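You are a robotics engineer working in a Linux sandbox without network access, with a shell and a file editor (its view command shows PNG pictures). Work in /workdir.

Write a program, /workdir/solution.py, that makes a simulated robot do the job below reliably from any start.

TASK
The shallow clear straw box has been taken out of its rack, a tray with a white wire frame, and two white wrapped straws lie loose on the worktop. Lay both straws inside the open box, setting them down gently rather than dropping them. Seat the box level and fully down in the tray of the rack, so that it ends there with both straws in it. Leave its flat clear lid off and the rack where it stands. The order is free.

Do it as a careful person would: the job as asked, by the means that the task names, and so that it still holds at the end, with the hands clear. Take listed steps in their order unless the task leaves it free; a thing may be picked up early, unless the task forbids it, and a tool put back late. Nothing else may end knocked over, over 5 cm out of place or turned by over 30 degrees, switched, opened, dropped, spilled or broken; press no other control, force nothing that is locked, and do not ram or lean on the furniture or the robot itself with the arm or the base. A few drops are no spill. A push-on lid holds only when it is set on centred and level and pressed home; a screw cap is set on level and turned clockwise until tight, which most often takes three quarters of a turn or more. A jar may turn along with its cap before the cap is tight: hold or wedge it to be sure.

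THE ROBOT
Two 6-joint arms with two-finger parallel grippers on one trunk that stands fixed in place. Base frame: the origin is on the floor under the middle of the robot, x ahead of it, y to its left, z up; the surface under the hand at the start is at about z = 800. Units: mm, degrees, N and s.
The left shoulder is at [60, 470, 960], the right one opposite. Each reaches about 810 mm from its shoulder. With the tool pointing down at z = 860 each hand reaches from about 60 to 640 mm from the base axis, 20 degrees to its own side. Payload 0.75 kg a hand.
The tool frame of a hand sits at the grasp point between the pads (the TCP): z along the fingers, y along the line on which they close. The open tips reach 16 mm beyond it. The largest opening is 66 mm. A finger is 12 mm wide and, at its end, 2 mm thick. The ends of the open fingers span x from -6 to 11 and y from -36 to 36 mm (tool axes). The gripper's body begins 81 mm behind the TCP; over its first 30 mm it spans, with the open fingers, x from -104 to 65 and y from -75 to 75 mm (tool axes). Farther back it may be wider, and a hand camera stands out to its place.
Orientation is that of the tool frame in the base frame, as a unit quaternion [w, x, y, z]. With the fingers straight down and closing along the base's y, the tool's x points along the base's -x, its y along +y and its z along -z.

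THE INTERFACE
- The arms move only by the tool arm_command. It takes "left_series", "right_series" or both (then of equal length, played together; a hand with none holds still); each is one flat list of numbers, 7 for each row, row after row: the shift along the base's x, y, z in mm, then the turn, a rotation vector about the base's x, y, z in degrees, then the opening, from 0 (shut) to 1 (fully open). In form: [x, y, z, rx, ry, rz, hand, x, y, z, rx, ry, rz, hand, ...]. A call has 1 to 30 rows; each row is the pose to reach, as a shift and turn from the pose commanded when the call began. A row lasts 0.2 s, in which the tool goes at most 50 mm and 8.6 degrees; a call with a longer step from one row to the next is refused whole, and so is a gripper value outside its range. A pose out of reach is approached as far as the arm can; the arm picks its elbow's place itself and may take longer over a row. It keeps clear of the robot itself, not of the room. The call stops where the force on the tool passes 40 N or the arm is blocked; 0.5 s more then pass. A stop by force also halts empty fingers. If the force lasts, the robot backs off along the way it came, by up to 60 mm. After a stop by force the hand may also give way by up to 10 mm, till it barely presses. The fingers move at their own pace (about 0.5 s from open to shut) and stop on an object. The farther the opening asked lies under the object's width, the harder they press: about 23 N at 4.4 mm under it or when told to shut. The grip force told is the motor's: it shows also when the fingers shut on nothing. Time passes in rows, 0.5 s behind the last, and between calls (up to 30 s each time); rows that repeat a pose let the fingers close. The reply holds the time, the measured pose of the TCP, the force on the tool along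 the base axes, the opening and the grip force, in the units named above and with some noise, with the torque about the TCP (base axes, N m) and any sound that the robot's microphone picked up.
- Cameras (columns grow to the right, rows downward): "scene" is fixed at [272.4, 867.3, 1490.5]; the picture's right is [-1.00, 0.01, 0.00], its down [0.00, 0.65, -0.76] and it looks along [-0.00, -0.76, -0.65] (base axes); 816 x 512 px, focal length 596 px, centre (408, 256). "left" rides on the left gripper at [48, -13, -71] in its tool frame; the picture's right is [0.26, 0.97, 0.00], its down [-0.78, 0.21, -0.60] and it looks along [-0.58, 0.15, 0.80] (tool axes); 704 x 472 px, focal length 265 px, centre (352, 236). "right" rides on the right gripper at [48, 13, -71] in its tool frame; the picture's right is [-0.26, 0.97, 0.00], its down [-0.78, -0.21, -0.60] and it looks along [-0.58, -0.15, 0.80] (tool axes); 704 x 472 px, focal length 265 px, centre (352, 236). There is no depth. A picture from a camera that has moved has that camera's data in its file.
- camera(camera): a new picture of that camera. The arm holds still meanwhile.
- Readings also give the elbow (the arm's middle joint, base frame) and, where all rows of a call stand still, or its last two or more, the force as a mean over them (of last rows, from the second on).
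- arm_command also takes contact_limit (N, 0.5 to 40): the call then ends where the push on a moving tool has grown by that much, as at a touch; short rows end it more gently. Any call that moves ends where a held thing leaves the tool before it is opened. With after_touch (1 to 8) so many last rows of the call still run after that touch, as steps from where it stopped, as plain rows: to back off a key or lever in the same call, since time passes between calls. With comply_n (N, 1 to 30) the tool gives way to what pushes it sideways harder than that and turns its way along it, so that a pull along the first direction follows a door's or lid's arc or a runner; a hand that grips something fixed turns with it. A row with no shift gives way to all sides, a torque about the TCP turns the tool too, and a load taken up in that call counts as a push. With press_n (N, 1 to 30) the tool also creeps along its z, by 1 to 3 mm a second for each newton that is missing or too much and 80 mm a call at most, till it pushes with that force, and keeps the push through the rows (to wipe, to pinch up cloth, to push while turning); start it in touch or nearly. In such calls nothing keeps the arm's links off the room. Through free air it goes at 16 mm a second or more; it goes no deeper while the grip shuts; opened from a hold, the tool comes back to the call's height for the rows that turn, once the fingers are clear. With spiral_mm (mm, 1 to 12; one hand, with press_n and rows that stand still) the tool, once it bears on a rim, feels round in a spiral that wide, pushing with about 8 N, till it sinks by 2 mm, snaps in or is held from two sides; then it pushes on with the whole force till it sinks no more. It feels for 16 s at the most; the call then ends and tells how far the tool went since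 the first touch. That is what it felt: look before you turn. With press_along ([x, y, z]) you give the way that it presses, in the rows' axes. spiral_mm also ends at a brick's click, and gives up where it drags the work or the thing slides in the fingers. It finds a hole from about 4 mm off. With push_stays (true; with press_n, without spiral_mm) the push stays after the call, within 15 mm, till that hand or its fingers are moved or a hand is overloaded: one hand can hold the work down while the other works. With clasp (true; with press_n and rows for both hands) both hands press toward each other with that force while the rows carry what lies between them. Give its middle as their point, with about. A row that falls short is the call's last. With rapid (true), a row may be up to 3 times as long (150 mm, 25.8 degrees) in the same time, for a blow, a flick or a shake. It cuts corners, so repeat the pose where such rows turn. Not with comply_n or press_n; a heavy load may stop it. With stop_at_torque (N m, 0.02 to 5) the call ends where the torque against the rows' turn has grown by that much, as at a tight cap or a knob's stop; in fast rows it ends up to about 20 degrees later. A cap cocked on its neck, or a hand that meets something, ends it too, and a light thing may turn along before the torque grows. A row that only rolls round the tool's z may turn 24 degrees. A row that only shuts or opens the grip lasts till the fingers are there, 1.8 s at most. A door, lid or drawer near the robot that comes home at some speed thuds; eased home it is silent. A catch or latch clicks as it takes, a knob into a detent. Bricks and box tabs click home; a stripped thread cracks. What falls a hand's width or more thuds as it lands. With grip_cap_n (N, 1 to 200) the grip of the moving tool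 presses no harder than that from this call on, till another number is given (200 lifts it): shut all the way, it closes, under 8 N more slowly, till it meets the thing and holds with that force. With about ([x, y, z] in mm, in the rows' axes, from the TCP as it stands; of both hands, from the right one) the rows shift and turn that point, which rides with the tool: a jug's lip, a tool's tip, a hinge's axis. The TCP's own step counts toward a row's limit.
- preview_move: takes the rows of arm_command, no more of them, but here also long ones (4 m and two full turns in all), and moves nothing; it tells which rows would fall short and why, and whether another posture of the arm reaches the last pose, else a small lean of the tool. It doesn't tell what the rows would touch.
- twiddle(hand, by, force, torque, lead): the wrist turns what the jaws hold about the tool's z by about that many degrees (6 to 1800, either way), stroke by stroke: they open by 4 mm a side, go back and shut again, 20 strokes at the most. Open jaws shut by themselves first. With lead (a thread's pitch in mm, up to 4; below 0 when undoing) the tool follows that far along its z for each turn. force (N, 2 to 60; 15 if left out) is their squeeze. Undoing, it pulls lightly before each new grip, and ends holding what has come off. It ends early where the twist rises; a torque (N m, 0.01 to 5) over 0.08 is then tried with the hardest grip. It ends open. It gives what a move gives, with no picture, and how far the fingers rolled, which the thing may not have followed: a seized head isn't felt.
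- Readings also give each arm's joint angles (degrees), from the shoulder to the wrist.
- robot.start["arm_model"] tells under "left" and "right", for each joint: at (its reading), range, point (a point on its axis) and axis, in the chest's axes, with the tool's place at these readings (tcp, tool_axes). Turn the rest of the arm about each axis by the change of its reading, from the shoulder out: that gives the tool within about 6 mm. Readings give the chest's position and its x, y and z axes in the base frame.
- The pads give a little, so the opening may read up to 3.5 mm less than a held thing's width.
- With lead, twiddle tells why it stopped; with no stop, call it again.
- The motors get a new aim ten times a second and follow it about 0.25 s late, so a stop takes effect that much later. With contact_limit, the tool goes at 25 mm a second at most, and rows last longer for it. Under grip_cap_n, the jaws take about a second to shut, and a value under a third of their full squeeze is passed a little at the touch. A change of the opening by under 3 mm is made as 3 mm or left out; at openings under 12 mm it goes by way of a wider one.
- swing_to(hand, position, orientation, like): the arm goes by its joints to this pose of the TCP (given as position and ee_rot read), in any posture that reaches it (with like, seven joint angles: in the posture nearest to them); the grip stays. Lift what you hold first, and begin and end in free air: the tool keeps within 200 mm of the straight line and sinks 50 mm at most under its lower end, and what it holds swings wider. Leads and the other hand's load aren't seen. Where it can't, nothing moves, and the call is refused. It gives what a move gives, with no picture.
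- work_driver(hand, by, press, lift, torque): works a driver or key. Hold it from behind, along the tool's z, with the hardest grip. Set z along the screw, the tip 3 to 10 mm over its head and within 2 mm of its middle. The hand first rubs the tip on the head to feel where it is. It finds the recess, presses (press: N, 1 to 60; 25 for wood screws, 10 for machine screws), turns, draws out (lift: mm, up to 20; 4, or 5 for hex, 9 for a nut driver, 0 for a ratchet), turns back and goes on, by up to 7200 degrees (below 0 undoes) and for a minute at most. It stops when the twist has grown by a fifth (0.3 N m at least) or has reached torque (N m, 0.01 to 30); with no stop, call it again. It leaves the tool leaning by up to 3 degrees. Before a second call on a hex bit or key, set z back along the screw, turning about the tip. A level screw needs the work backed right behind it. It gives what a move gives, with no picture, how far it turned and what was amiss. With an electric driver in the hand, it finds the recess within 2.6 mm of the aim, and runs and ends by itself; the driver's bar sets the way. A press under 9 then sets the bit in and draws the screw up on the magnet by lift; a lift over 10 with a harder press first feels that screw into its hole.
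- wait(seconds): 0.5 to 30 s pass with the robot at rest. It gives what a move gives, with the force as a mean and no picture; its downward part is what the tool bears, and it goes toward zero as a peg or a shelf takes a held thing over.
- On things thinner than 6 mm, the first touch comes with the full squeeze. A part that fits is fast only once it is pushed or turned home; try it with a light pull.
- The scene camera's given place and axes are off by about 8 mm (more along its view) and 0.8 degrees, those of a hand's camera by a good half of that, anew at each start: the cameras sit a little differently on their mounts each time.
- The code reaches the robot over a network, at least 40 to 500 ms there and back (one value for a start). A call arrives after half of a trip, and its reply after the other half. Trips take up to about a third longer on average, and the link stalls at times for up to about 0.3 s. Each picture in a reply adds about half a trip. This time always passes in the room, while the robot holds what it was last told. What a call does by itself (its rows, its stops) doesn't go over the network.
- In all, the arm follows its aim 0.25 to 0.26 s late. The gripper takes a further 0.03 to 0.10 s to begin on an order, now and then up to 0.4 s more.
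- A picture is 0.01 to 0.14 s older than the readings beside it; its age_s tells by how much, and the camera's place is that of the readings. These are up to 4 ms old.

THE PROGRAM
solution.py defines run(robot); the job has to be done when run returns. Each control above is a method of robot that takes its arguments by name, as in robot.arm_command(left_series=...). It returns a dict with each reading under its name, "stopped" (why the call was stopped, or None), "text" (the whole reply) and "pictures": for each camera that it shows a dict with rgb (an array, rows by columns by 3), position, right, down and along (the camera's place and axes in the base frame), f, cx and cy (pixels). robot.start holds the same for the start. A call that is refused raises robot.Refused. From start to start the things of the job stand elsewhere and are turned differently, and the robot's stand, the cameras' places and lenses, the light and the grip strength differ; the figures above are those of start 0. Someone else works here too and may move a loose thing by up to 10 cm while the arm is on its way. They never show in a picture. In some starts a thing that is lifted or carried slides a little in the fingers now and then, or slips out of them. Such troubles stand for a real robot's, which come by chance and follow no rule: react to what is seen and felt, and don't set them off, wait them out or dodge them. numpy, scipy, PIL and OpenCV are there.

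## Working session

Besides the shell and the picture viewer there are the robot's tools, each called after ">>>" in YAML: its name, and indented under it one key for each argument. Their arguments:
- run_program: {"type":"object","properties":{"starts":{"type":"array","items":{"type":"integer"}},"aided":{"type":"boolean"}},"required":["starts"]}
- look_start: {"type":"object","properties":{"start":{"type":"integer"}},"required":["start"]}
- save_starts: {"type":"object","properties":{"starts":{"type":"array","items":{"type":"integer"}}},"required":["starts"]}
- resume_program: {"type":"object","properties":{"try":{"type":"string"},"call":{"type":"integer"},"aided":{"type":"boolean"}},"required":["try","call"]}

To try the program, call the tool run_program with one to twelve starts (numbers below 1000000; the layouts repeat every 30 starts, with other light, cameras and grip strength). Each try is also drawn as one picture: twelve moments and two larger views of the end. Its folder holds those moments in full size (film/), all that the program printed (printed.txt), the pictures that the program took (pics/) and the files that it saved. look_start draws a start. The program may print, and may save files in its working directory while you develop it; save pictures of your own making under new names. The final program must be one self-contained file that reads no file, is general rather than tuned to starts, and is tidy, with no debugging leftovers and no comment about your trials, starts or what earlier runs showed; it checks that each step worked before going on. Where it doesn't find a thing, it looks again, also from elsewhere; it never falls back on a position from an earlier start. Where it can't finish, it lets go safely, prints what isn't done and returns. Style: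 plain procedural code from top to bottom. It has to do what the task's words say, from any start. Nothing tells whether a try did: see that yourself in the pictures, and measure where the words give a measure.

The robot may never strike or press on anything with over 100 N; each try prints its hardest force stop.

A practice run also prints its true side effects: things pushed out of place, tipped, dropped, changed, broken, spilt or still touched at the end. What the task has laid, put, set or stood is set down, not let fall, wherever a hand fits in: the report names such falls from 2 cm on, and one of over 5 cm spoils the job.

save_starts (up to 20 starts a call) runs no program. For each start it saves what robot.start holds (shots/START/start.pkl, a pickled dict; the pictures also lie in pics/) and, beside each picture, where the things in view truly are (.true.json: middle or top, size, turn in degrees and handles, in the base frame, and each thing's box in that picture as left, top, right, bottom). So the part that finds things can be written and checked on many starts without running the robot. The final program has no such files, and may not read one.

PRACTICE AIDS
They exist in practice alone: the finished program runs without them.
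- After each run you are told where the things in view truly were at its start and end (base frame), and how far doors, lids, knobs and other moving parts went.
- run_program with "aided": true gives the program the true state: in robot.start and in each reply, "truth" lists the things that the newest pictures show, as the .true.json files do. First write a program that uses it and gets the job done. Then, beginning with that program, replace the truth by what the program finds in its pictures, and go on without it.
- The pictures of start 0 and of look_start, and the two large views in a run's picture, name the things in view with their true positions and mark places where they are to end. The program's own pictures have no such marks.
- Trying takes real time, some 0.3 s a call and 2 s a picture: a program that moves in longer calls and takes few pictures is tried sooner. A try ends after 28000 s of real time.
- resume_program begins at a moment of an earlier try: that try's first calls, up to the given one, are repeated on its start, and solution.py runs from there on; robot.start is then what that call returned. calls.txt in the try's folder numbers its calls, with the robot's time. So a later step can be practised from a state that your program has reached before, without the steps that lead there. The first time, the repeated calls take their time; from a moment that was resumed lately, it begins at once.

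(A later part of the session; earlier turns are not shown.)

```bash
cd /workdir && cat src/c_plan.py src/d_move.py
```

```text
# ---------------------------------------------------------------- room to move

def obstacles(s, hand, load):
    """What a hand has to miss, as rows of: a ball's middle, its radius and the gap that counts as ample."""
    other = HANDS[1 - HANDS.index(hand)]
    frames = links(other, joints(other, place(s, other)))
    groups = [(carry(frames[link], np.unique(corners(low, high), axis=0) if link == 2 else beads(low, high, 50)), radius + 5, 35)
              for link, low, high, radius in arm_shapes(OPEN)]
    balls = {"rack": [(np.vstack([beads(a, b, 14) for a, b in WIRES]), 5, 22), (rim_beads(77, 100, 17), 2, 4)],
             "box": [(rim_beads(58.6, 87.7, 38), 2, 8)], "straw": [(beads((0, -75, 3), (0, 75, 3), 12), -20, 30)]}
    for name in sorted(s.known - {load}):
        if s.held.get(name, "nothing") not in (hand, load):
            groups += [(carry(place(s, name), points), radius, ample) for points, radius, ample in balls[kind(name)]]
    return np.vstack([np.c_[points, [(radius, ample)] * len(points)] for points, radius, ample in groups]).astype(np.float32)


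def room(s, hand, way, opening, load=None, grip=None):
    """How freely a hand stands at each pose, from 1 (ample room) through 0 (touching, or at a joint's limit)
    to less. A load is no obstacle to it; given the load's frame in the hand, grip, it needs room as well."""
    T = frame(way)
    q = joints_for(s, hand, way)
    wrist = T[:, :3, 3] + HAND * T[:, :3, 2] - SHOULDER[hand] - s.x[AT[f"{hand} base"]]
    free = np.min([np.ones(len(q)), (600 - norm(wrist, axis=1)) / 20, (norm(wrist[:, :2], axis=1) - 90) / 40,
                   (78 - q[:, 1]) / 5, (155 - q[:, 2]) / 10, (110 - np.abs(q[:, 3])) / 20, (q[:, 4] - 15) / 15,
                   (122 - q[:, 4]) / 6, (170 - np.abs(q[:, 5])) / 10], 0)
    k = np.flatnonzero(free > -1)
    frames = list(links(hand, joints(hand, T[k])))
    shapes = arm_shapes(opening)
    if grip is not None:
        frames.append((T @ grip)[k])
        shapes.append((3, (-50, -79, 10), (50, 79, 30), 10) if load == "box" else (3, (-3, -76, 3), (3, 76, 3), 3))
    balls = obstacles(s, hand, load)
    local = [np.moveaxis(carry(inv(F).astype(np.float32), balls[:, :3]), -1, 0).copy() for F in frames]
    for link, low, high, radius in shapes:
        out = [np.abs(p - np.float32((a + b) / 2)) - np.float32((b - a) / 2) for p, a, b in zip(local[link], low, high)]
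        gap = np.sqrt(sum(np.maximum(d, 0)**2 for d in out)) + np.minimum(np.maximum(np.maximum(*out[:2]), out[2]), 0)
        ample = np.maximum(balls[:, 4], 13 if link == 3 else 0)
        free[k] = np.minimum(free[k], np.min((gap - (radius + balls[:, 3])) / ample, 1))
        if link >= 2:
            x, y, z = np.moveaxis(carry(frames[link], corners(low, high)), -1, 0)
            clear = [np.maximum(x - 170, z - 826),                  # the robot's own platform
                     np.maximum(610 - x, z - 1060),                 # the sink and what stands beside it
                     np.max([490 - x, y + 340, z - 920], 0)]
            if link == 2 and radius:
                clear.append(z - TABLE + 5)
            if "rack" not in s.known:
                clear.append(z - 1000)
            free[k] = np.minimum(free[k], (np.min(clear, (0, 2)) - radius) / 18)
    return free


def unwound(hand, pose):
    """Poses with the yaw counted as the wrist has to turn."""
    q, pose = joints(hand, frame(pose)), np.array(pose, float)
    pose[..., 3] += 360 * np.round((q[..., 0] - q[..., 5] - pose[..., 3]) / 360)
    return pose


def hand_pose(s, hand):
    return unwound(hand, pose_of(place(s, hand)))


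def distance(a, b):
    return norm((np.asarray(a) - b) * [1, 1, 1, 1.5, 2, 2], axis=-1)


def route(s, hand, start, goal, opening, load=None, grip=None):
    """A way through three via points that keeps clear, the least room along it and its cost.
    A load stays level, low and over the worktop."""
    start, goal = unwound(hand, [start, goal])
    best = np.linspace(start, goal, 5)
    if load:
        best[2:4, 2] = best[:, 2].max()
    steps = np.linspace(0, 1, 13)[1:, None]
    spread = np.array([70, 70, 15, 25, 0, 0] if load else [70, 70, 70, 25, 8, 0])
    for scale, count in ((0, 1), (1.4, 200), (1, 120), (0.7, 80), (0.5, 60), (0.3, 60), (0.2, 60), (0.1, 60)):
        ways = np.repeat(best[None], count, 0)
        nudge = s.random.normal(size=(count - 1, 3, 6)) * 0.7 + s.random.normal(size=(count - 1, 1, 6))
        ways[1:, 1:4] += scale * spread * nudge * s.random.random((count - 1, 1, 1))
        ways[:, :, 2] = np.maximum(ways[:, :, 2], min(start[2], goal[2]))
        points = (ways[:, :-1, None] + steps * np.diff(ways, axis=1)[:, :, None]).reshape(-1, 6)
        free = room(s, hand, points, opening, load, grip).reshape(count, -1)
        toll = 1 + 30 * (1 - free)**2 + 100 * (free < 0.2)
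        if load:
            middle = (frame(points) @ grip)[:, :3, 3].reshape(count, -1, 3)
            toll += (middle[..., 2] - TABLE) / 25 + np.maximum(260 - middle[..., 0], 0) / 10
        costs = np.sum(toll * np.repeat(distance(ways[:, 1:], ways[:, :-1]), len(steps), 1), 1) / len(steps)
        k = costs.argmin()
        best, least = ways[k], free[k].min()
        if scale == 0 and (least > 0.95 and not load or distance(start, goal) < 40):
            break
    return best[1:], least, costs[k]


def viewpoint(s, hand, target, range_, near):
    """A free pose, not far from near, in which the hand's camera has an open view of a point."""
    count = 1500
    way = poses(0, 0, 0, s.random.uniform(-180, 180, count), s.random.uniform(-45, 10, count), 0)
    way[::3, 3:] = near[3:]
    ranges = range_ * s.random.uniform(1, 1.7, count)
    eye = s.mount[hand][:3, 3]
    aims = eye + ranges[:, None] * poses(0, 0, 0, 0.33, s.random.uniform(-0.25, 0.25, count), -0.93)[:, 3:]
    way[:, :3] = target - (frame(way)[:, :3, :3] @ aims[..., None])[..., 0]
    way = unwound(hand, way)
    rays = carry(frame(way), eye[None])[:, 0] - target
    rays /= norm(rays, axis=1)[:, None]
    arm = obstacles(s, hand, None)
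    arm = arm[(arm[:, 4] > 30) & (arm[:, 2] > target[2] + 70), :3] - target
    miss = np.sqrt(np.maximum(np.sum(arm**2, 1) - np.maximum(rays @ arm.T, 0)**2, 0)).min(1)
    cost = (10 * (1 - room(s, hand, way, OPEN)) + np.maximum(80 - miss, 0) / 25 + 2 * ranges / range_
            + 3 * (1 - rays[:, 2]) + distance(way, near) / 250)
    return way[cost.argmin()]


# ---------------------------------------------------------------- where to take hold and where to set down

# The openings for taking and for letting go, the lift that clears the rim of the thing's container,
# the height of the hand's last look over its grip, and the range of a close look.
HANDLING = {"straw": SimpleNamespace(gape=30, release=19, lift=46, hover=45, range=210),
            "box": SimpleNamespace(gape=28, release=16, lift=34, hover=38, range=270)}


def holds(name):
    """The ways to take hold of a thing: its frames in the hand, and how awkward each is."""
    tilts = (0, -15, 15, -30, 30)
    if name == "box":
        pads = [[58.7, y, 29, yaw, tilt, 0, abs(y) / 40] for y in (0, -25, 25, -50, 50) for yaw in (90, -90) for tilt in tilts]
        pads += [[x, 87.7, 29, yaw, tilt, 0, 0.6 + abs(x) / 40] for x in (0, -25, 25) for yaw in (0, 180) for tilt in tilts]
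        pads = np.vstack([pads, np.array(pads) * [-1, -1, 1, 1, 1, 1, 1] + [0, 0, 0, 180, 0, 0, 0]])
        to_hand = frame([3, 0, 6, 0, 0, 0])
    else:
        pads = np.array([[0, y, abs(tilt) / 12, yaw, tilt, 0, abs(y) / 25] for y in (0, -15, 15, -30, 30)
                         for yaw in (90, -90) for tilt in tilts])
        to_hand = frame([3, 0, TIP, 0, 0, 0])
    return inv(frame(pads[:, :6]) @ to_hand), pads[:, 6] + np.abs(pads[:, 4]) / 50


def goals(s, name):
    """The frames at which a thing may be set down, and how awkward each is."""
    if name == "box":
        return place(s, "rack") @ frame([[3, 0, TRAY_FLOOR, turn, 0, 0] for turn in (0, 180)]), np.zeros(2)
    spots = np.array([[x, 0, BOX_FLOOR, skew + turn, 0, 0] for x in (0, -8, 8, -14, 14) for skew in (-20, 20) for turn in (0, 180)])
    frames, costs = place(s, "box") @ frame(spots), (14 - np.abs(spots[:, 0])) / 10
    spine = beads((0, -76, 0), (0, 76, 0), 4)
    for other in set(STRAWS) - {name}:
        gaps = norm(carry(frames, spine)[:, :, None] - carry(place(s, other), spine), axis=-1).min((1, 2))
        costs += np.maximum(24 - gaps, 0) / 4
    return frames, costs


def strain(s, hand, name, frames, grips):
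    """The cost of having a thing at each of these frames (rows) in each of these grips (columns), there and
    lifted, and the hand's poses for that."""
    how = HANDLING[kind(name)]
    way = unwound(hand, pose_of(frames[:, None] @ inv(grips)))
    free = np.min([room(s, hand, way.reshape(-1, 6) + [0, 0, rise, 0, 0, 0], how.release, name)
                   for rise in (0, how.lift)], 0).reshape(way.shape[:2])
    return np.where(free > 0.2, 6 * (1 - free), np.inf), way


def plans(s, name, hands, frames, costs):
    """The ways to bring a thing to one of these frames, best first: cost, hand, grip and the frame's index."""
    grips, awkward = holds(name)
    found = []
    for hand in hands:
        cost, way = strain(s, hand, name, np.concatenate([place(s, name)[None], frames]), grips)
        total = cost[0] + cost[1:] + awkward + costs[:, None] + distance(way[1:], way[0]) / 300
        total += distance(way[0], hand_pose(s, hand)) / 600
        found += [(total[k, g], hand, grips[g], k) for k, g in zip(*np.nonzero(np.isfinite(total)))]
    return sorted(found, key=lambda plan: plan[0])


def lifted(s, hand, name, T, grip):
    """The hand's pose when it holds a thing at carrying height over the frame T."""
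    lift = HANDLING[kind(name)].lift if name == "box" or support(s, name, T[:2, 3]) > TABLE else 20
    return unwound(hand, pose_of(T @ inv(grip))) + [0, 0, lift, 0, 0, 0]


def choose(s, name, hands, frames, costs):
    """The best plan whose way is clear as well, or None."""
    checked = []
    for cost, hand, grip, k in plans(s, name, hands, frames, costs)[:6]:
        if checked and min(plan[0] for plan in checked) < cost + 1:
            break
        ends = [lifted(s, hand, name, T, grip) for T in (place(s, name), frames[k])]
        _, least, toll = route(s, hand, *ends, 0, name, grip)
        if least > 0.15:
            checked.append((cost + toll / 1000, hand, grip, k))
    return min(checked, key=lambda plan: plan[0], default=None)


def gap_to_rack(s, frames):
    """How far the box, at each of these frames, is from the rack when seen from above."""
    rim = carry(inv(place(s, "rack")) @ frames, rim_beads(60, 89, 0))
    return np.max(np.abs(rim[..., :2]) - OUTLINE["rack"][:2], 2).min(1)


def stopovers(s):
    """Free spots on the worktop from which the box goes easily into the rack, and the cost of that."""
    frames = frame(s.random.uniform([290, -250, TABLE, -90, 0, 0], [460, 300, TABLE, 90, 0, 0], (150, 6)))
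    frames = frames[gap_to_rack(s, frames) > 25]
    grips, awkward = holds("box")
    costs = np.full(len(frames), np.inf)
    for hand in HANDS:
        seating = strain(s, hand, "box", goals(s, "box")[0], grips)[0].min(0) + awkward
        good = np.argsort(seating)[:20]
        costs = np.minimum(costs, np.min(strain(s, hand, "box", frames, grips[good])[0] + seating[good], 1))
    good = np.argsort(costs)[:30]
    return frames[good], costs[good]


# ---------------------------------------------------------------- moving

def command_for(s, hand, q, lead=0):
    """The command that brings the joints to q against their sag and friction. lead is 1 or -1 for a joint
    on its way up or down, and 0 for one at rest."""
    upper, fore = UPPER_ARM * np.sin(np.radians(q[1])), FOREARM * np.sin(np.radians(q[1] + q[2]))
    sag = np.array([0, 0.0032 * upper + 0.0024 * fore, 0.0015 * fore, 0, 0, 0])
    friction = np.array([0.13, 0.34 + 0.62 * abs(sag[1]), 0.44, 0.11, 0.24, 0.15])
    return q - sag + lead * friction + ((1 - lead) * s.trim[hand][0] + (1 + lead) * s.trim[hand][1]) / 2


def take_in(s, hand, reply):
    """Take in the readings after a hand's move. An arm's wobble is forgotten as its posture changes."""
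    s.reply = reply
    for arm in HANDS:
        q, part = joints(arm, read_frame(reply, arm)), AT[f"{arm} wobble"]
        kept = np.exp(-norm((q - s.q[arm]) / [40, 40, 40, 80, 80, 160]))
        s.q[arm] = q
        s.x[part] *= kept
        s.P[part] *= kept
        s.P[:, part] *= kept
        doubt(s, f"{arm} wobble", WOBBLE * np.sqrt(1 - kept**2))
    if reply["stopped"]:
        s.command[hand] = command_for(s, hand, s.q[hand])
        s.adrift.add(hand)
        raise Setback(f"the {hand} arm was stopped: {reply['stopped']}")


def swing(s, hand, pose):
    """Move a hand to a pose close by. This fixes the commanded pose, from which all rows count."""
    command = command_for(s, hand, joints_for(s, hand, pose))
    T = links(hand, command)[2] @ FLIP
    reply = s.robot.swing_to(hand=hand, position=T[:3, 3].tolist(), like=s.reply[f"{hand}_joint angles"],
                             orientation=np.roll(Rotation.from_matrix(T[:3, :3]).as_quat(), 1).tolist())
    s.command[hand] = command
    s.adrift.discard(hand)
    take_in(s, hand, reply)


def send(s, hand, commands, openings):
    """Play joint commands as rows of arm_command. The last opening holds from then on."""
    chain = [s.command[hand]]
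    for q in commands:
        step = inv(links(hand, chain[-1])[2]) @ links(hand, q)[2]
        parts = max(norm(step[:3, 3]) / 45, np.degrees(Rotation.from_matrix(step[:3, :3]).magnitude()) / 7.8)
        chain += list(np.linspace(chain[-1], q, int(parts) + 2)[1:])
    openings = np.r_[openings, [openings[-1]] * len(chain)]
    s.opening[hand] = openings[-1]
    for first in range(1, len(chain), 30):
        T = links(hand, np.array(chain[first - 1:first + 30]))[2]
        turns = Rotation.from_matrix(T[1:, :3, :3] @ T[0, :3, :3].T).as_rotvec(degrees=True)
        rows = np.c_[T[1:, :3, 3] - T[0, :3, 3], turns, openings[first - 1:][:len(turns)] / OPEN]
        reply = s.robot.arm_command(**{f"{hand}_series": rows.ravel().tolist()})
        s.command[hand] = chain[first - 1 + len(rows)]
        take_in(s, hand, reply)


def leads(s, hand, aims):
    """Which way each joint is going at each of these aims, from -1 to 1."""
    found = [np.zeros(6)]
    for step in np.diff(aims, axis=0, prepend=[s.q[hand]]):
        found.append(np.clip(found[-1] + step / 0.2, -1, 1))
    return found[1:]


def move(s, hand, way, pace=22.0):
    """Move a hand through poses in free air, pace mm in a row, and ease the push off at the end.
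    What each joint misses by trims its later commands in that direction."""
    way = unwound(hand, np.vstack([hand_pose(s, hand), way]))
    legs = np.diff(way, axis=0)
    marks = np.cumsum(np.r_[0, np.maximum(norm(legs[:, :3], axis=1), 3.5 * norm(legs[:, 3:], axis=1)) + 1e-6])
    count = int(marks[-1] / pace) + 3
    steps = np.cumsum(np.min([np.ones(count), np.arange(1, count + 1) / 2, np.arange(count, 0, -1) / 3], 0))
    aims = joints_for(s, hand, np.stack([np.interp(steps / steps[-1] * marks[-1], marks, column) for column in way.T], 1))
    going = leads(s, hand, aims)
    commands = [command_for(s, hand, q, lead) for q, lead in zip(aims, going)]
    send(s, hand, commands + [commands[-1]] * 2 + [command_for(s, hand, aims[-1])], [s.opening[hand]])
    if distance(way[-1], hand_pose(s, hand)) > 30:
        s.adrift.add(hand)
        raise Setback(f"the {hand} arm does not get where it is sent")
    s.trim[hand] += 0.35 * np.clip(aims[-1] - s.q[hand], -0.5, 0.5) * [1 - going[-1], 1 + going[-1]]


def settle(s, hand, pose, tolerance=2.0):
    """Move to a pose close by, and correct until the hand is there."""
    for _ in range(3):
        if distance(unwound(hand, pose), hand_pose(s, hand)) > tolerance:
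            move(s, hand, [pose], pace=10)


def touch_down(s, hand, pose):
    """Lower a hand in small steps toward a pose and a little beyond, until it lags or the force rises,
    and take the push off again. Well above the pose it takes twice as much, since the joints stick at times."""
    depths = np.arange(pose[2] - hand_pose(s, hand)[2] + 3, 9, 1.1)
    aims = joints_for(s, hand, pose - poses(0, 0, depths, 0, 0, 0))
    lags, pushes = [], []
    for depth, q, lead in zip(depths, aims, leads(s, hand, aims)):
        send(s, hand, [command_for(s, hand, q, lead)], [s.opening[hand]])
        height = hand_pose(s, hand)[2] - pose[2]
        lags.append(height + depth)
        pushes.append(s.reply[f"{hand}_ft_force"][2])
        signs = [(lags[-1] - min(lags[-8:])) / 2.2, (pushes[-1] - max(np.median(pushes[-6:]), 4)) / 3.5]
        if max(signs) > (2 if height > 2.5 else 1):
            break
    send(s, hand, [command_for(s, hand, s.q[hand])], [s.opening[hand]])


def lift_off(s, hand):
    """Raise the fingertips just enough that they don't drag."""
    start = hand_pose(s, hand)
    for height in np.arange(1.2, 5, 0.5):
        if hand_pose(s, hand)[2] < start[2] + 0.8:
            move(s, hand, [start + [0, 0, height, 0, 0, 0]], pace=10)


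def fingers(s, hand, opening):
    send(s, hand, [s.command[hand]] * (6 if opening == 0 else 2), [opening])


def pinch(s, hand):
    """Close the fingers on a straw, which a full grip would crush. The jaws squeeze on for as long as they stand
    wider than asked. So they make one short step into the straw and are at once asked for more than its width,
    by too little for them to follow. The arm's command dithers, so that no row waits for the fingers."""
    for step, rest in ((9.5, 11.6), (7.5, 9.7)):
        fingers(s, hand, 13)
        send(s, hand, s.command[hand] + np.outer([1, 0, 1, 0], [0, -0.15, 0, 0, 0.15, 0]), [step, rest])
        if s.reply[f"{hand}_grasp_force"] > 0.8:
            return


def gripped(s, hand, name):
    if name == "box":
        return 0.3 < s.reply[f"{hand}_opening"] < 8
    return s.reply[f"{hand}_grasp_force"] > 0.8


def check_grip(s, hand, name):
    """Make sure that a thing is still held. A box that has slid hangs low, so it must go no farther."""
    if not gripped(s, hand, name):
        raise Setback(f"the {name} is not between the fingers")
    if name == "box" and likeness(s.imprint, imprint(s, hand)) < 0.0:
        s.origin = None
        raise Setback("the box has slid in the fingers")


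def haul(s, hand, way):
    """Carry the box through poses in legs, short ones near the rack, and check the grip after each."""
    way = np.vstack([hand_pose(s, hand), way])
    way = np.vstack([np.linspace(a, b, 21)[1:] for a, b in zip(way, way[1:])])
    frames = frame(way) @ frame(s.x[AT["box"]])
    feet = carry(frames, corners((-60, -89, 0), (60, 89, 0)))
    steps = norm(np.diff(feet, axis=0, prepend=feet[:1]), axis=2).max(1)
    legs = np.cumsum(steps / np.where(gap_to_rack(s, frames) < 15, 35, 150)).astype(int)
    for leg in np.unique(legs):
        move(s, hand, way[legs == leg], pace=12)
        check_grip(s, hand, "box")


def travel(s, hand, goal, load=None):
    """Move a hand to a pose along a clear way."""
    if hand in s.adrift:
        swing(s, hand, hand_pose(s, hand))
    start = hand_pose(s, hand)
    grip = frame(s.x[AT[load]]) if load else None
    opening = s.reply[f"{hand}_opening"]
    at_ends = room(s, hand, np.array([start, goal]), opening, load, grip)
    for wanted in (0.5, 0.35, 0.2, 0.1):
        way, least, _ = route(s, hand, start, goal, opening, load, grip)
        if least > min(wanted, at_ends[0] - 0.05, max(at_ends[1] - 0.05, 0.1)):
            return haul(s, hand, way) if load == "box" else move(s, hand, way, pace=22 if least > 0.7 else 12)
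    raise Setback(f"there is no clear way for the {hand} hand")


def park(s, hand):
    """Take a hand out of the way, to where its camera overlooks the worktop."""
    side = 1 if hand == "left" else -1
    pose = np.array([230, 400 * side, 1090, -55 * side, -15, 0])
    if distance(pose, hand_pose(s, hand)) > 30:
        travel(s, hand, pose)
    if s.opening[hand] < OPEN:
        fingers(s, hand, OPEN)


def rise(s, hand, height):
    """Lift a hand straight up, or as near to that as there is room for."""
    start = hand_pose(s, hand)
    ends = start + [[x, y, z, 0, 0, 0] for z in (height, 0.7 * height) for x in (0, -8, 8) for y in (0, -8, 8)]
    free = room(s, hand, ends, s.reply[f"{hand}_opening"])
    move(s, hand, [ends[np.argmax(np.minimum(free, 0.5))]], pace=10)
```

```bash
cd /workdir && cat src/e_job.py dev/hooks.py dev/build.sh dev/sub.py
```

```text
# ---------------------------------------------------------------- the job

def inside(s, straw):
    """Whether a straw lies in the box, all of it under the rim."""
    T = frame(within(s, straw, "box"))
    return bool(np.all(np.abs(T[:2, 3]) < [55, 45]) and T[2, 3] + 76 * abs(T[2, 1]) < 28)


def seated(s):
    """Whether the box stands level on the tray's floor."""
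    feet = carry(frame(within(s, "box", "rack")), corners((-55, -84, 0), (55, 84, 0)))
    return bool(np.all(np.abs(feet - [0, 0, TRAY_FLOOR]) < [72, 94, 6]))


def still_to_do(s):
    """The things that aren't known to be where they belong."""
    straws = [straw for straw in STRAWS if not ({straw, "box"} <= s.known and inside(s, straw))]
    return straws + ["box"] * (not ({"box", "rack"} <= s.known and seated(s)))


def sort_straws(s):
    """Straws that lie in the box go where the box goes."""
    for straw in STRAWS:
        if {straw, "box"} <= s.known and s.held.get(straw) not in HANDS:
            hold(s, straw, "box" if inside(s, straw) else None)


def inspect(s, name, hand, near=None):
    """Look closely at where a thing is believed to be. Tells whether it was seen."""
    target = place(s, name)[:3, 3] + [0, 0, 20]
    travel(s, hand, viewpoint(s, hand, target, HANDLING[kind(name)].range, hand_pose(s, hand) if near is None else near))
    if s.opening[hand] < OPEN:
        fingers(s, hand, OPEN)
    seen = look(s, [hand], hunt=[name])
    sort_straws(s)
    return name in seen


def survey(s):
    """Park the hands and find all things. For those that don't show, look again from near the box and
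    from along the worktop."""
    for hand in HANDS:
        park(s, hand)
    missing = set(THINGS).difference(look(s, HANDS, hunt=THINGS))
    spots = [place(s, "box")[:2, 3]] * ("box" in s.known) + [(400, 50), (400, 250), (380, -180), (330, 380), (480, 180)]
    for x, y in spots:
        if missing:
            hand = "left" if y > 0 else "right"
            s.known -= missing - {"rack"}
            travel(s, hand, viewpoint(s, hand, np.array([x, y, TABLE]), 260, hand_pose(s, hand)))
            missing = missing.difference(look(s, [hand], hunt=missing))
            park(s, hand)
    sort_straws(s)


def pick_up(s, name, hand, grip):
    """Take a thing in this grip, after a close look at it, and lift it."""
    how = HANDLING[kind(name)]
    up = np.array([0, 0, how.hover, 0, 0, 0])

    def grasp():
        return unwound(hand, pose_of(place(s, name) @ inv(grip)))

    planned = grasp()
    seen = inspect(s, name, hand, planned + up)
    for _ in range(3):
        if not seen or distance(grasp(), planned) > 25:
            raise Setback(f"the {name} is no longer where it was")
        travel(s, hand, grasp() + up)
        seen = look(s, [hand], hunt=[name]).get(name, ())
        if hand in seen and distance(grasp() + up, hand_pose(s, hand)) < 14:
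            break
    else:
        raise Setback(f"the {hand} hand does not get over the {name}")
    if name in STRAWS:
        fingers(s, hand, 0)                             # from shut, the jaws go by whole millimetres
    fingers(s, hand, how.gape)
    settle(s, hand, grasp() + 0.6 * up)
    s.handled.add(name)
    if name == "box":
        settle(s, hand, grasp())
        fingers(s, hand, 0)
    else:
        settle(s, hand, grasp() + 0.25 * up)
        touch_down(s, hand, grasp())
        lift_off(s, hand)
        pinch(s, hand)
    if not gripped(s, hand, name):
        raise Setback(f"the fingers have missed the {name}")
    s.origin = place(s, name)
    hold(s, name, hand)
    doubt(s, name, [1, 6, 1, 4, 1, 1.5])                # closing has centred the thing between the pads and turned it in line
    observe(s, lambda x: pose_of(frame(x[..., AT[name]]) @ inv(grip))[..., [1, 3]], [0.7, 0.7])
    if name == "box":
        s.imprint = imprint(s, hand)
    move(s, hand, [lifted(s, hand, name, place(s, name), frame(s.x[AT[name]]))], pace=8)
    check_grip(s, hand, name)


def loosen(s, name, much):
    """Allow for a held thing's sliding and turning between the pads."""
    grip = frame(s.x[AT[name]])
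    slides = np.diag([5, 0.5, 3, 0.7, 4, 2 if name == "box" else 0.1]) * much
    change = wrap(pose_of(frame(1e-3 * slides) @ grip) - s.x[AT[name]]) / 1e-3
    s.P[AT[name], AT[name]] += change.T @ change


def line_up(s, name, hand, spot, base):
    """Bring the held thing over a spot in the frame of base, and correct by sight until it is there.
    The other hand lends its camera."""
    helper = HANDS[1 - HANDS.index(hand)]

    def above():
        return lifted(s, hand, name, place(s, base) @ spot, frame(s.x[AT[name]]))

    seen = ()
    for attempt in range(6):
        if attempt == 0 or distance(above(), hand_pose(s, hand)) > 20:
            travel(s, hand, above(), name)
        settle(s, hand, above(), 3)
        check_grip(s, hand, name)
        if base not in seen or name not in seen:
            target = place(s, name)[:3, 3] + [0, 0, 20 * (name == "box")]
            travel(s, helper, viewpoint(s, helper, target, HANDLING["box"].range, hand_pose(s, helper)))
        loosen(s, name, 0.3 if name in seen else 1)
        seen = look(s, [hand, helper], hunt=[] if base in seen else [base])
        if base in seen and (name in seen or attempt > 1 and name not in s.amiss) and distance(above(), hand_pose(s, hand)) < 7:
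            return settle(s, hand, above())
    raise Setback(f"the {name} does not get over its place")


def set_down(s, name, hand, T):
    """Lower the held thing until it rests at the frame T, and let go."""
    pose = unwound(hand, pose_of(T @ inv(frame(s.x[AT[name]]))))
    if room(s, hand, pose[None], HANDLING[kind(name)].release, name)[0] < 0:
        raise Setback(f"there is no room to set the {name} down")
    settle(s, hand, pose + [0, 0, 10, 0, 0, 0], 2.5)
    touch_down(s, hand, pose - [0, 0, 1, 0, 0, 0])
    let_go(s, hand)


def let_go(s, hand):
    """Open the fingers a little and lift them clear. What they held lies below them, or has to be sought."""
    opening = max(s.reply[f"{hand}_opening"], s.opening[hand]) + 8
    for name in [name for name in THINGS if s.held.get(name) == hand]:
        hold(s, name, None)
        x, y, _, yaw, _, _ = s.x[AT[name]]
        rest = [x, y, support(s, name, (x, y)), yaw, 0, 0]
        s.x, s.P = reset(s.x, s.P, name, rest, [3, 3, 0.5, 2, 0.4, 0.4])
        opening = max(opening, HANDLING[kind(name)].release)
        if not gripped(s, hand, name):
            s.known.discard(name)
        for straw in [straw for straw in STRAWS if s.held.get(straw) == name]:
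            doubt(s, straw, np.array([1, 1, 0, 0.7, 0, 0]) * (1 if name in s.known else 8))
    fingers(s, hand, min(opening, OPEN))
    if hand_pose(s, hand)[2] < TABLE + 75:
        rise(s, hand, TABLE + 80 - hand_pose(s, hand)[2])


def transfer(s, name):
    """Take a straw into the box, or the box into the tray or, failing that, to a spot from which it gets there."""
    base = "rack" if name == "box" else "box"
    s.tries[name] += 1
    if not {name, "box", "rack"} <= s.known:
        raise Setback("not found: " + ", ".join(sorted(set(THINGS) - s.known)))
    frames, costs = goals(s, name)
    plan = choose(s, name, HANDS, frames, costs)
    if name == "box" and (plan is None or plan[0] > 6 + 2 * s.stopovers):
        spots, onward = stopovers(s)
        detour = choose(s, name, HANDS, spots, onward + 3)
        if detour and (plan is None or detour[0] < plan[0]):
            plan, frames = detour, spots
            s.stopovers += 1
    if plan is None:
        raise Setback(f"there is no way to take the {name} where it belongs")
    _, hand, grip, k = plan
    spot = inv(place(s, base)) @ frames[k]
    pick_up(s, name, hand, grip)
    line_up(s, name, hand, spot, base)
    set_down(s, name, hand, place(s, base) @ spot)
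    inspect(s, name, hand)


def recover(s):
    """Put back whatever a hand still holds or, if that has failed, set it down where it is. Open the hands."""
    for hand in HANDS:
        for name in THINGS:
            if s.held.get(name) == hand and gripped(s, hand, name):
                origin, s.origin = s.origin, None
                if origin is not None:
                    travel(s, hand, lifted(s, hand, name, origin, frame(s.x[AT[name]])), name)
                height = place(s, name)[2, 3] - support(s, name, place(s, name)[:2, 3])
                touch_down(s, hand, hand_pose(s, hand) - [0, 0, height, 0, 0, 0])
        if s.opening[hand] < OPEN:
            let_go(s, hand)


def draw_back(s):
    """Take the hands up and toward their shoulders, away from whatever stands on the worktop."""
    for hand in HANDS:
        q = s.q[hand]
        if q[2] < 12:                                   # tipping the wrist first makes a straight elbow fold the right way
            straight = q + q[2] * np.array([0, 0.5, -1, 0, 0.5, 0])
            send(s, hand, straight + [[0, 0, 0, 0, 7, 0], [0, -5, 8, 0, 3, 0], [0, -11, 16, 0, -3, 0]], [OPEN])
        start = hand_pose(s, hand)
        inward = (SHOULDER[hand] - start[:3])[:2]
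        swing(s, hand, start + [*(50 * inward / norm(inward)), np.clip(1080 - start[2], 0, 45), 0, 0, 0])


def run(robot):
    s = first_belief(robot)
    for hand in HANDS:
        fit_fingers(s, hand, robot.start["pictures"][hand])
    draw_back(s)
    for rounds_left in range(14, -1, -1):
        try:
            recover(s)
            survey(s)
            if not still_to_do(s):
                break
            if rounds_left > 1:
                transfer(s, min(still_to_do(s), key=lambda name: s.tries[name] // 4))
        except (Setback, robot.Refused) as setback:
            print("Setback:", setback)
    print("Not done: " + ", ".join(still_to_do(s)) if still_to_do(s) else "Both straws lie in the box, and the box is seated.")


# ================================================================ development hooks
import pickle, time, copy
np.set_printoptions(suppress=True, linewidth=200, precision=1)
_LOG=[];_T={'truth':{}};_OUT=open('trace.txt','w')
def _p(*a):
    print(*a,file=_OUT,flush=True)
def _wrap(name,after):
    f=globals()[name]
    def g(*a,**k):
        t=time.process_time()
        try: r=f(*a,**k)
        except Exception as e:
            _p('   !',name,repr(e)[:200]);raise
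        after(r,time.process_time()-t,*a,**k);return r
    globals()[name]=g
def _state(s):
    return {k:copy.deepcopy(v) for k,v in vars(s).items() if k not in('robot','reply')}|{'reply':{k:v for k,v in s.reply.items() if k not in('pictures',)}}
def _true(name,truth,est):
    out=[]
    for t in truth or []:
        k={'wrapped straw':'straw','clear straw box':'box'}.get(t['name'],'rack' if t['name']=='cup rack' and 'top' in t else None)
        if k==kind(name):
            c=np.array(t.get('centre',t.get('top')),float);h={'straw':3,'box':20,'rack':4}[k]
            m=carry(frame(est),np.array([[0,0,h]]))[0]
            out.append(np.r_[m-c,wrap(est[3]-t['yaw'],360 if k=='rack' else 180),t.get('tilt',0)])
    return min(out,key=lambda e:norm(e[:4])) if out else None
class _Robot:
    def __init__(self,r): self.r=r;self.start=r.start;self.Refused=r.Refused;self.pics={};self.n=0
    def camera(self,camera):
        r=self.r.camera(camera=camera);self.n+=1;self.pics[camera]=r['pictures'][camera]
        if r.get('truth'): _T['truth']=_T.get('now',[])+r['truth'];_T['now']=_T['truth']
        return r
    def swing_to(self,**k):
        self.n+=1;return self.r.swing_to(**k)
    def arm_command(self,**k):
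        self.n+=1;return self.r.arm_command(**k)
_look=look;_track=track;_seek=seek
def track(s,views,name):
    r=_track(s,views,name);_T.setdefault('fits',{}).setdefault(name,[]).append('t%d/%.1f'%(r.score,r.share));return r
def seek(s,views,name):
    r=_seek(s,views,name);b=sorted(r,key=lambda f:-f.score);out=[]
    for f in b:
        if all(norm(place(s,name,f.x)[:3,3]-place(s,name,g.x)[:3,3])>4 or abs(wrap(f.x[AT[name]][3]-g.x[AT[name]][3]))>5 for g in out): out.append(f)
    _T.setdefault('fits',{}).setdefault(name,[]).append('['+' '.join('%d'%f.score for f in out[:3])+']');return r
def look(s,hands,hunt=()):
    cameras=['scene',*hands]
    before=_state(s);_T['now']=[];_T['fits']={};t=time.process_time()
    seen=_look(s,hands,hunt)
    _p('#%d LOOK %d'%(s.robot.n,len(_LOG)),cameras,'hunt',list(hunt),'%.1fs'%(time.process_time()-t))
    for n in THINGS:
        if n in s.known:
            p=pose_of(place(s,n));e=_true(n,_T['truth'],p)
            _p('     %-6s'%n[:6],''.join(c[0] if c in seen.get(n,()) else '-' for c in ('scene','left','right')),p,s.held.get(n,''),' '.join(_T['fits'].get(n,[])),'' if e is None else 'ERR %s'%e)
        elif n in _T['fits']: _p('     %-6s'%n[:6],'unknown',' '.join(_T['fits'][n]))
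    pics={c:{k:(cv2.imencode('.png',v[...,::-1])[1] if k=='rgb' else v) for k,v in s.robot.pics[c].items()} for c in cameras}
    _LOG.append(dict(before=before,after=_state(s),pics=pics,cameras=list(cameras),hunt=list(hunt),seen=seen,truth=_T['truth'],n=s.robot.n))
    return seen
def _moved(r,t,s,hand,way,pace=22):
    g=unwound(hand,np.array(way)[-1]);_p('#%d move'%s.robot.n,hand[0],g,'err',hand_pose(s,hand)-g,'F',s.reply[hand+'_ft_force'],'op',s.reply[hand+'_opening'],s.reply[hand+'_grasp_force'],'t',s.reply['clock'])
_wrap('move',_moved)
_wrap('fingers',lambda r,t,s,hand,opening:_p('#%d fingers'%s.robot.n,hand[0],opening,'->',s.reply[hand+'_opening'],s.reply[hand+'_grasp_force'],hand_pose(s,hand)))
_wrap('choose',lambda r,t,s,name,*a:_p('CHOOSE',name,None if r is None else ('%.1f'%r[0],r[1],pose_of(inv(r[2])),pose_of(a[1][r[3]])),'%.1fs'%t))
_wrap('route',lambda r,t,s,hand,*a:_p('   route',hand[0],'least %.2f'%r[1],'%.1fs'%t) if r[1]<.8 else None)
_wrap('pinch',lambda r,t,s,hand:_p('#%d pinch'%s.robot.n,'%.2f'%s.opening[hand],'->',s.reply[hand+'_opening'],s.reply[hand+'_grasp_force'],hand_pose(s,hand)))
_register=register
def register(s,view,names):
    h=view.camera;a=pose_of(place(s,h));v=np.trace(s.P[AT[h],AT[h]]);_register(s,view,names);d=wrap(pose_of(place(s,h))-a)
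    for k in _T['fits'].values():
        if k[-1]!='|': k.append('|')
    if norm(d[:3])>3 or norm(d[3:])>1.5 or np.trace(s.P[AT[h],AT[h]])>v+.01: _p('   register',h,d,'ANEW' if np.trace(s.P[AT[h],AT[h]])>v+.01 else '')
_wrap('swing',lambda r,t,s,hand,pose:_moved(r,t,s,hand,[pose]))
_touch=touch_down
def touch_down(s,hand,pose):
    k=len(_SENT);r=_touch(s,hand,pose)
    _p('#%d touch'%s.robot.n,hand[0],pose,r,'z',np.array([x['z1']-pose[2] for x in _SENT[k:]]),'Fz',np.array([x['F'][2] for x in _SENT[k:]]),'err',hand_pose(s,hand)-unwound(hand,pose))
    return r
_SENT=[];_send=send
def send(s,hand,commands,openings):
    rec=dict(hand=hand,q0=s.q[hand].copy(),c0=s.command[hand].copy(),commands=np.array(commands),held=dict(s.held),t0=s.reply['clock'],z=hand_pose(s,hand)[2])
    try: _send(s,hand,commands,openings)
    finally:
        rec.update(q=s.q[hand].copy(),t=s.reply['clock'],stopped=s.reply.get('stopped'),z1=hand_pose(s,hand)[2],F=s.reply[hand+'_ft_force']);_SENT.append(rec)
        if len(openings)>1: _p('   jaws',np.round(openings,2).tolist(),s.reply[hand+'_opening'],s.reply[hand+'_grasp_force'],'%.1fs'%(rec['t']-rec['t0']))
_run=run
def run(robot):
    try: _run(_Robot(robot))
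    finally: pickle.dump(_LOG,open('looks.pkl','wb'));pickle.dump(_SENT,open('sent.pkl','wb'))
_imprint=imprint;_IM=[]
def imprint(s,hand):
    r=_imprint(s,hand);e=[(t['centre'],t.get('tilt')) for t in _T['truth'][-12:] if t['name']=='clear straw box'][-1:]
    _IM.append(dict(state=_state(s),hand=hand,pic={k:(cv2.imencode('.png',v[...,::-1])[1] if k=='rgb' else v) for k,v in s.robot.pics[hand].items()},truth=e));pickle.dump(_IM,open('imprints.pkl','wb'))
    _p('#%d imprint %d'%(s.robot.n,len(_IM)-1),'%.2f'%(likeness(s.imprint,r) if s.imprint is not None else 9),pose_of(place(s,'box')),e)
    return r
#!/bin/bash
cd /workdir
cat src/a_head.py src/b_vision.py src/c_plan.py src/d_move.py src/e_job.py > dev/clean.py
if [ "$1" = dev ]; then cat dev/clean.py dev/hooks.py > solution.py; else cp dev/clean.py solution.py; fi
python -m py_compile solution.py && wc -l solution.py
A,B,C,D,E,H=['/workdir/'+f for f in ('src/a_head.py','src/b_vision.py','src/c_plan.py','src/d_move.py','src/e_job.py','dev/hooks.py')]
def sub(path, old, new, count=1):
    t=open(path).read()
    assert t.count(old)>=1,(path,old)
    open(path,'w').write(t.replace(old,new,count))
def between(path,a,b,new):
    t=open(path).read();i=t.index(a);j=t.index(b,i) if b else len(t)
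    open(path,'w').write(t[:i]+new+t[j:])
```

```bash
cd /workdir && grep -n -A40 "CHOOSE box" runs/061_start1/trace.txt | cut -c1-220 | head -90
```

```text
127:CHOOSE box ('7.2', 'right', array([-58.7,  49.6,  35.7,  90. , -30. ,   0. ]), array([ 426.2, -233.6,  804.4,   83.9,   -0.1,    0.1])) 2.4s
128:CHOOSE box ('6.5', 'right', array([-58.7,   1.3,  35.6,  90. , -15. ,  -0. ]), array([329.3, -44.3, 800. , -71.8,   0. ,   0. ])) 1.1s
129-#122 move r [376.4 -68.6 998.4 -31.4  -3.4   0. ] err [-0.9  0.4  0.5  0.2  0.6 -0.1] F [-11.6, -13.2, -8.6] op 66.0 0.0 t 264.8
130-#124 LOOK 11 ['scene', 'right'] hunt ['box'] 3.5s
131-     rack   s-r [ 426.4 -230.8  800.2  -96.2    0.    -0.1]  t152/0.9 | t278/0.9 ERR [ 1.4 -0.8  0.2 -0.2  0. ]
132-     box    s-r [436.4 -70.5 800.1 -88.5  -0.2  -0.2]  t134/1.0 | t339/1.0 [324 115 60] ERR [ 1.5 -0.4  0.1  0.5  0. ]
133-     first  s-r [ 435.4  -80.4  804.3 -108.6    1.2   -0.2] box t31/0.8 | t86/1.0 ERR [ 1.4 -0.5  0.3  0.4  0. ]
134-     second s-r [436.1 -62.2 804.1  71.1  -0.3  -0. ] box t43/0.9 | t92/1.0 ERR [ 1.1 -0.2  0.1  0.1  0. ]
135-#125 move r [436.4 -11.6 873.4   1.5 -14.8  -0.2] err [-0.2  0.5 -1.  -0.   0.   0.1] F [8.5, 11.8, 1.0] op 66.0 0.0 t 271.5
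136-#127 LOOK 12 ['scene', 'right'] hunt ['box'] 2.8s
137-     rack   s-- [ 426.5 -230.8  800.2  -96.1    0.1   -0.1]  t160/1.0 | t167/1.0 ERR [ 1.6 -0.8  0.2 -0.1  0. ]
138-     box    s-r [436.4 -70.5 800.1 -88.6  -0.2  -0.2]  t104/0.7 | t161/0.7 [82 59 -1] ERR [ 1.5 -0.4  0.1  0.4  0. ]
139-     first  s-r [ 435.3  -80.6  804.3 -108.7    1.2   -0.2] box t24/0.4 | t38/0.4 ERR [ 1.3 -0.6  0.3  0.3  0. ]
140-     second s-r [436.1 -62.4 804.1  71.2  -0.4   0. ] box t28/0.5 | t45/0.5 ERR [ 1.1 -0.4  0.1  0.2  0. ]
141-#128 fingers r 28 -> 28.1 0.1 [436.  -12.1 870.7   1.6 -14.6  -0.1]
142-#129 move r [436.5 -11.6 858.2   1.4 -14.8  -0.2] err [ 0.6 -0.2  0.2 -0.2 -0.   0.1] F [-2.7, -1.9, -1.8] op 28.1 0.1 t 277.7
143-#130 move r [436.5 -11.6 835.4   1.4 -14.8  -0.2] err [ 0.4 -0.2 -0.5 -0.1  0.1 -0. ] F [4.4, 5.7, -0.4] op 28.1 0.0 t 279.9
144-#131 fingers r 0 -> 2.3 21.2 [437.  -11.6 834.6   1.4 -14.7  -0.1]
145-#132 move r [437.  -11.6 868.6   1.4 -14.7  -0.1] err [-0.8 -0.5 -2.5  0.   0.2 -0.2] F [-7.2, -9.0, -4.0] op 2.3 21.2 t 284.6
146-   ! move Setback('the right arm was stopped: stopped in row 9 (right hand): the held thing left the tool; the commanded pose is now the measured one')
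147-#134 fingers r 16 -> 16.1 0.1 [312.   12.  867.8  18.5 -15.2   0.1]
148-#135 move r [312.   12.  880.   18.5 -15.2   0.1] err [-0.4 -0.6 -5.5 -0.2  0.3 -0.3] F [-0.7, -1.2, -3.9] op 16.1 0.1 t 291.7
149-#136 move r [311.6  11.4 874.5  18.3 -14.9  -0.2] err [-0.1 -0.3  0.2 -0.1  0.  -0.1] F [-1.2, -3.5, -3.2] op 16.1 0.1 t 292.5
150-#137 move r [ 230. -400. 1090.   55.  -15.    0.] err [-0.5 -0.8  0.2 -0.2 -0.2 -0.2] F [2.8, 2.9, 0.3] op 16.1 0.2 t 298.5
151-#138 fingers r 66.0 -> 65.5 0.0 [ 229.  -401.3 1090.2   55.   -15.    -0.1]
152-#141 LOOK 13 ['scene', 'left', 'right'] hunt ['rack', 'box', 'first straw', 'second straw'] 15.9s
153-     rack   slr [ 426.3 -230.3  800.1  -96.2    0.1   -0.1]  t171/1.0 | t422/1.0 [402 169 38] ERR [ 1.3 -0.3  0.1 -0.2  0. ]
154-     box    slr [352.3 -51.4 800.4 -75.9  -0.7   0.4]  [87 78 64] | t139/1.0 [133 103 51] ERR [-1.9 -1.2  0.4  0.1  0. ]
155-     first  s-r [292.5 -57.3 804.  -93.5  -0.1   0.2] box t8/1.0 | t0/0.0 [22 10] ERR [-59.5 -13.3   0.    3.5   0. ]
156-     second s-r [353.1 -42.3 803.9  82.9   0.1  -0.2] box t10/1.0 | t0/0.0 [27 21 10] ERR [ 1.1  1.7 -0.1 -0.1  0. ]
157-CHOOSE first straw ('3.8', 'right', array([ 0. ,  3. , 15.7, 90. , -0. ,  0. ]), array([355.6, -64.9, 804.6, -95.9,  -0.6,   0.6])) 1.0s
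158-#142 move r [289.4 -51.8 953.6 -31.8   7.6   0. ] err [ 2.1 -0.9  1.4  0.1 -0.   0. ] F [-0.2, 0.4, -0.6] op 65.5 0.1 t 322.4
159-#144 LOOK 14 ['scene', 'right'] hunt ['first straw'] 3.1s
160-     rack   s-r [ 426.4 -230.4  800.2  -96.1    0.1   -0.1]  t154/1.0 | t238/1.0 ERR [ 1.4 -0.4  0.2 -0.1  0. ]
161-     box    s-r [352.5 -51.2 800.5 -75.9  -0.7   0.5]  t81/1.0 | t192/1.0 ERR [-1.7 -1.   0.5  0.1  0. ]
162-     first  s-r [356.7 -62.9 804.2 -95.9   0.   -0.3]  t15/0.9 | t32/1.0 [56] ERR [ 0.7 -0.9  0.2  0.1  0. ]
163-     second s-r [352.6 -43.4 802.8  83.4   0.1  -0.8] box t25/0.9 | t67/1.0 ERR [ 0.6  0.6 -1.2  0.4  0. ]
164-#145 move r [ 230. -400. 1090.   55.  -15.    0.] err [ 0.7 -0.2  0.6  0.2 -0.5 -0.2] F [-2.6, 2.5, -3.0] op 65.5 0.0 t 330.9
165-#148 LOOK 15 ['scene', 'left', 'right'] hunt ['rack', 'box', 'first straw', 'second straw'] 15.4s
166-     rack   slr [ 426.2 -230.2  800.1  -96.3    0.1   -0. ]  t170/1.0 | t427/1.0 [407 47 21] ERR [ 1.2 -0.2  0.1 -0.3  0. ]
167-     box    slr [352.6 -51.1 800.4 -76.2  -0.4   0.4]  t104/1.0 | t219/1.0 [219 133 61] ERR [-1.6 -1.   0.4 -0.2  0. ]
168-     first  s-r [356.6 -62.6 804.9 -96.1   0.   -0.2] box t20/0.9 | t31/0.9 [21 -1] ERR [ 0.6 -0.6  0.9 -0.1  0. ]
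--
172:CHOOSE box ('5.1', 'right', array([ 29.5, -87.7,  34. ,  -0. ,  15. ,   0. ]), array([ 425.9, -233.2,  804.1,  -96.3,    0.1,   -0. ])) 1.7s
173-#149 move r [ 309.7  -67.1 1005.8  -76.1   14.6    0.5] err [ 0.4  0.1 -0.9 -0.2 -0.  -0.1] F [-1.1, -1.1, -3.1] op 65.5 0.0 t 354.4
174-#151 LOOK 16 ['scene', 'right'] hunt ['box'] 4.2s
175-     rack   s-r [ 426.3 -230.4  800.1  -96.2    0.1   -0. ]  t168/1.0 | t246/1.0 ERR [ 1.3 -0.4  0.1 -0.2  0. ]
176-     box    s-r [353.5 -50.8 800.6 -75.7  -0.3   0.5]  t109/1.0 | t300/1.0 [288 14] ERR [-0.7 -0.7  0.6  0.3  0. ]
177-     first  s-r [356.5 -62.7 804.9 -96.1   0.   -0.3] box t19/0.9 | t45/0.9 ERR [ 0.5 -0.7  0.9 -0.1  0. ]
178-     second s-r [352.4 -43.8 802.4  83.2  -0.5  -0.8] box t22/0.9 | t73/1.0 ERR [ 0.4  0.2 -1.6  0.2  0. ]
179-#152 move r [ 275.5 -100.8  872.   -75.6   14.7    0.5] err [-0.4 -0.1  0.5  0.  -0.1  0. ] F [-5.3, -6.5, -2.9] op 65.5 0.0 t 362.7
180-#154 LOOK 17 ['scene', 'right'] hunt ['box'] 3.8s
181-     rack   s-r [ 426.3 -230.2  800.1  -96.3    0.    -0. ]  t158/0.9 | t196/0.9 ERR [ 1.3 -0.2  0.1 -0.3  0. ]
182-     box    s-r [353.7 -50.8 800.9 -75.6  -0.2   0.4]  t118/0.9 | t200/0.9 [191 63 43] ERR [-0.5 -0.8  0.9  0.4  0. ]
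183-     first  s-r [356.5 -62.8 804.3 -95.9   0.1  -0.5] box t28/0.9 | t58/0.9 ERR [ 0.5 -0.8  0.3  0.1  0. ]
184-     second s-r [352.6 -43.9 802.7  83.4  -0.7  -0.8] box t27/0.9 | t57/0.9 ERR [ 0.5  0.1 -1.3  0.4  0. ]
185-#155 fingers r 28 -> 27.6 0.1 [ 274.8 -101.   872.7  -75.3   14.7    0.9]
186-#156 move r [ 275.8 -101.1  857.2  -75.5   14.8    0.4] err [-0.3  0.1  0.1  0.1  0.1 -0. ] F [-2.6, -3.7, -1.8] op 27.6 0.0 t 369.8
187-#157 move r [ 275.8 -101.1  834.4  -75.5   14.8    0.4] err [-0.  -0.7 -0.9  0.2 -0.1 -0.2] F [-0.3, 0.5, -1.3] op 27.6 0.1 t 372.0
188-#158 fingers r 0 -> 2.3 20.9 [ 275.7 -101.4  833.7  -75.2   14.7    0.4]
189-#159 move r [ 275.7 -101.4  867.7  -75.2   14.7    0.4] err [ 0.7  0.1 -2.2 -0.3 -0.1 -0.1] F [3.3, 4.3, -2.7] op 2.3 21.2 t 376.7
190-   route r least 0.32 0.8s
191-   ! move Setback('the right arm was stopped: stopped in row 1 (right hand): the held thing left the tool; the commanded pose is now the measured one')
192-#162 fingers r 16 -> 16.1 0.1 [ 329.7 -253.6  871.7  -97.6   14.9   -0.6]
193-#163 move r [ 329.7 -253.6  880.   -97.6   14.9   -0.6] err [-0.8 -0.3 -1.5 -0.1 -0.2 -0.4] F [3.0, 2.1, 0.8] op 16.1 0.1 t 388.2
194-#164 move r [ 328.8 -254.   878.5  -97.7   14.8   -0.9] err [ 0.1  0.1  0.1 -0.  -0.   0. ] F [0.4, 1.3, -3.1] op 16.1 0.1 t 389.0
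195-   route r least 0.70 0.7s
196-#165 move r [ 230. -400. 1090.   55.  -15.    0.] err [-0.8  0.3  1.6 -0.  -0.1 -0.1] F [1.6, 2.1, 3.2] op 16.1 0.1 t 396.3
197-#166 fingers r 66.0 -> 65.5 0.1 [ 229.5 -399.5 1091.7   54.9  -15.1   -0.2]
198-#169 LOOK 18 ['scene', 'left', 'right'] hunt ['rack', 'box', 'first straw', 'second straw'] 14.7s
199-     rack   slr [ 543.1 -362.6  799.9  -22.2   -0.3   -0.5]  t-12/1.0 | t-46/1.0 [98 85 23] ERR [20.1 44.4 -0.1 -0.2  0. ]
200-     box    slr [ 412.7 -241.3  800.  -115.9    0.2    0.1]  [] | [202 20 0] ERR [1.6 0.6 0.  0.1 0. ]
201-     first  s-r [ 403.  -259.6  802.9 -150.4    0.4   -0.9] box t4/1.0 | t44/0.7 [25 20] ERR [-10.    0.4  -1.1 -14.4   0. ]
202-     second s-r [ 414.6 -247.4  801.7   28.5   -0.9   -0.2] box t19/1.0 | t64/0.8 [47 33 32] ERR [ -5.5  -2.4  -2.3 -14.5   0. ]
203:CHOOSE box None 0.0s
204:CHOOSE box None 0.2s
205-#172 LOOK 19 ['scene', 'left', 'right'] hunt ['rack', 'box', 'first straw', 'second straw'] 14.4s
206-     rack   slr [ 524.5 -406.6  800.5  -22.2   -0.    -0. ]  t68/0.9 | t117/0.9 [305 158 98] ERR [ 1.5  0.4  0.5 -0.2  0. ]
207-     box    s-r [ 411.7 -241.3  799.5 -116.2    0.1    0.1]  t149/0.9 | t232/0.9 [206 -19 -21] ERR [ 0.7  0.7 -0.5 -0.2  0. ]
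208-     first  s-r [ 422.1 -244.2  803.9 -136.5   -0.2    0.2] box t9/0.8 | t11/0.9 [54 47 36] ERR [ 2.1  0.8 -0.1  0.5  0. ]
209-     second slr [ 541.6 -123.7  799.1   -0.5    0.1   -0.7] box t15/0.9 | t0/0.9 [36 34 21] ERR [121.6 121.4  -4.9 -43.5   0. ]
210-CHOOSE second straw None 0.1s
211-#175 LOOK 20 ['scene', 'left', 'right'] hunt ['rack', 'box', 'first straw', 'second straw'] 14.3s
212-     rack   slr [ 524.5 -406.7  800.5  -22.1   -0.1   -0. ]  t182/1.0 | t334/1.0 [315 150 83] ERR [ 1.5  0.3  0.5 -0.1  0. ]
213-     box    slr [ 411.6 -241.5  799.4 -116.     0.1    0.1]  t173/1.0 | t284/1.0 [267 5] ERR [ 0.5  0.5 -0.6 -0.   0. ]
214-     first  s-r [ 422.1 -244.4  804.  -136.4   -0.4    0.3] box t34/0.9 | t63/0.9 [49 48] ERR [ 2.1  0.6 -0.   0.6  0. ]
215-     second -lr [ 640.  -107.7  800.1    0.3   -0.1    0. ]  t9/1.0 | t36/1.0 [52 52 48] ERR [220.  137.3  -3.9 -42.7   0. ]
216-CHOOSE second straw None 0.1s
217-#178 LOOK 21 ['scene', 'left', 'right'] hunt ['rack', 'box', 'first straw', 'second straw'] 13.5s
218-     rack   slr [ 524.2 -406.9  800.3  -22.1   -0.    -0.1]  t183/1.0 | t336/1.0 [316 159 89] ERR [ 1.2  0.1  0.3 -0.1  0. ]
```

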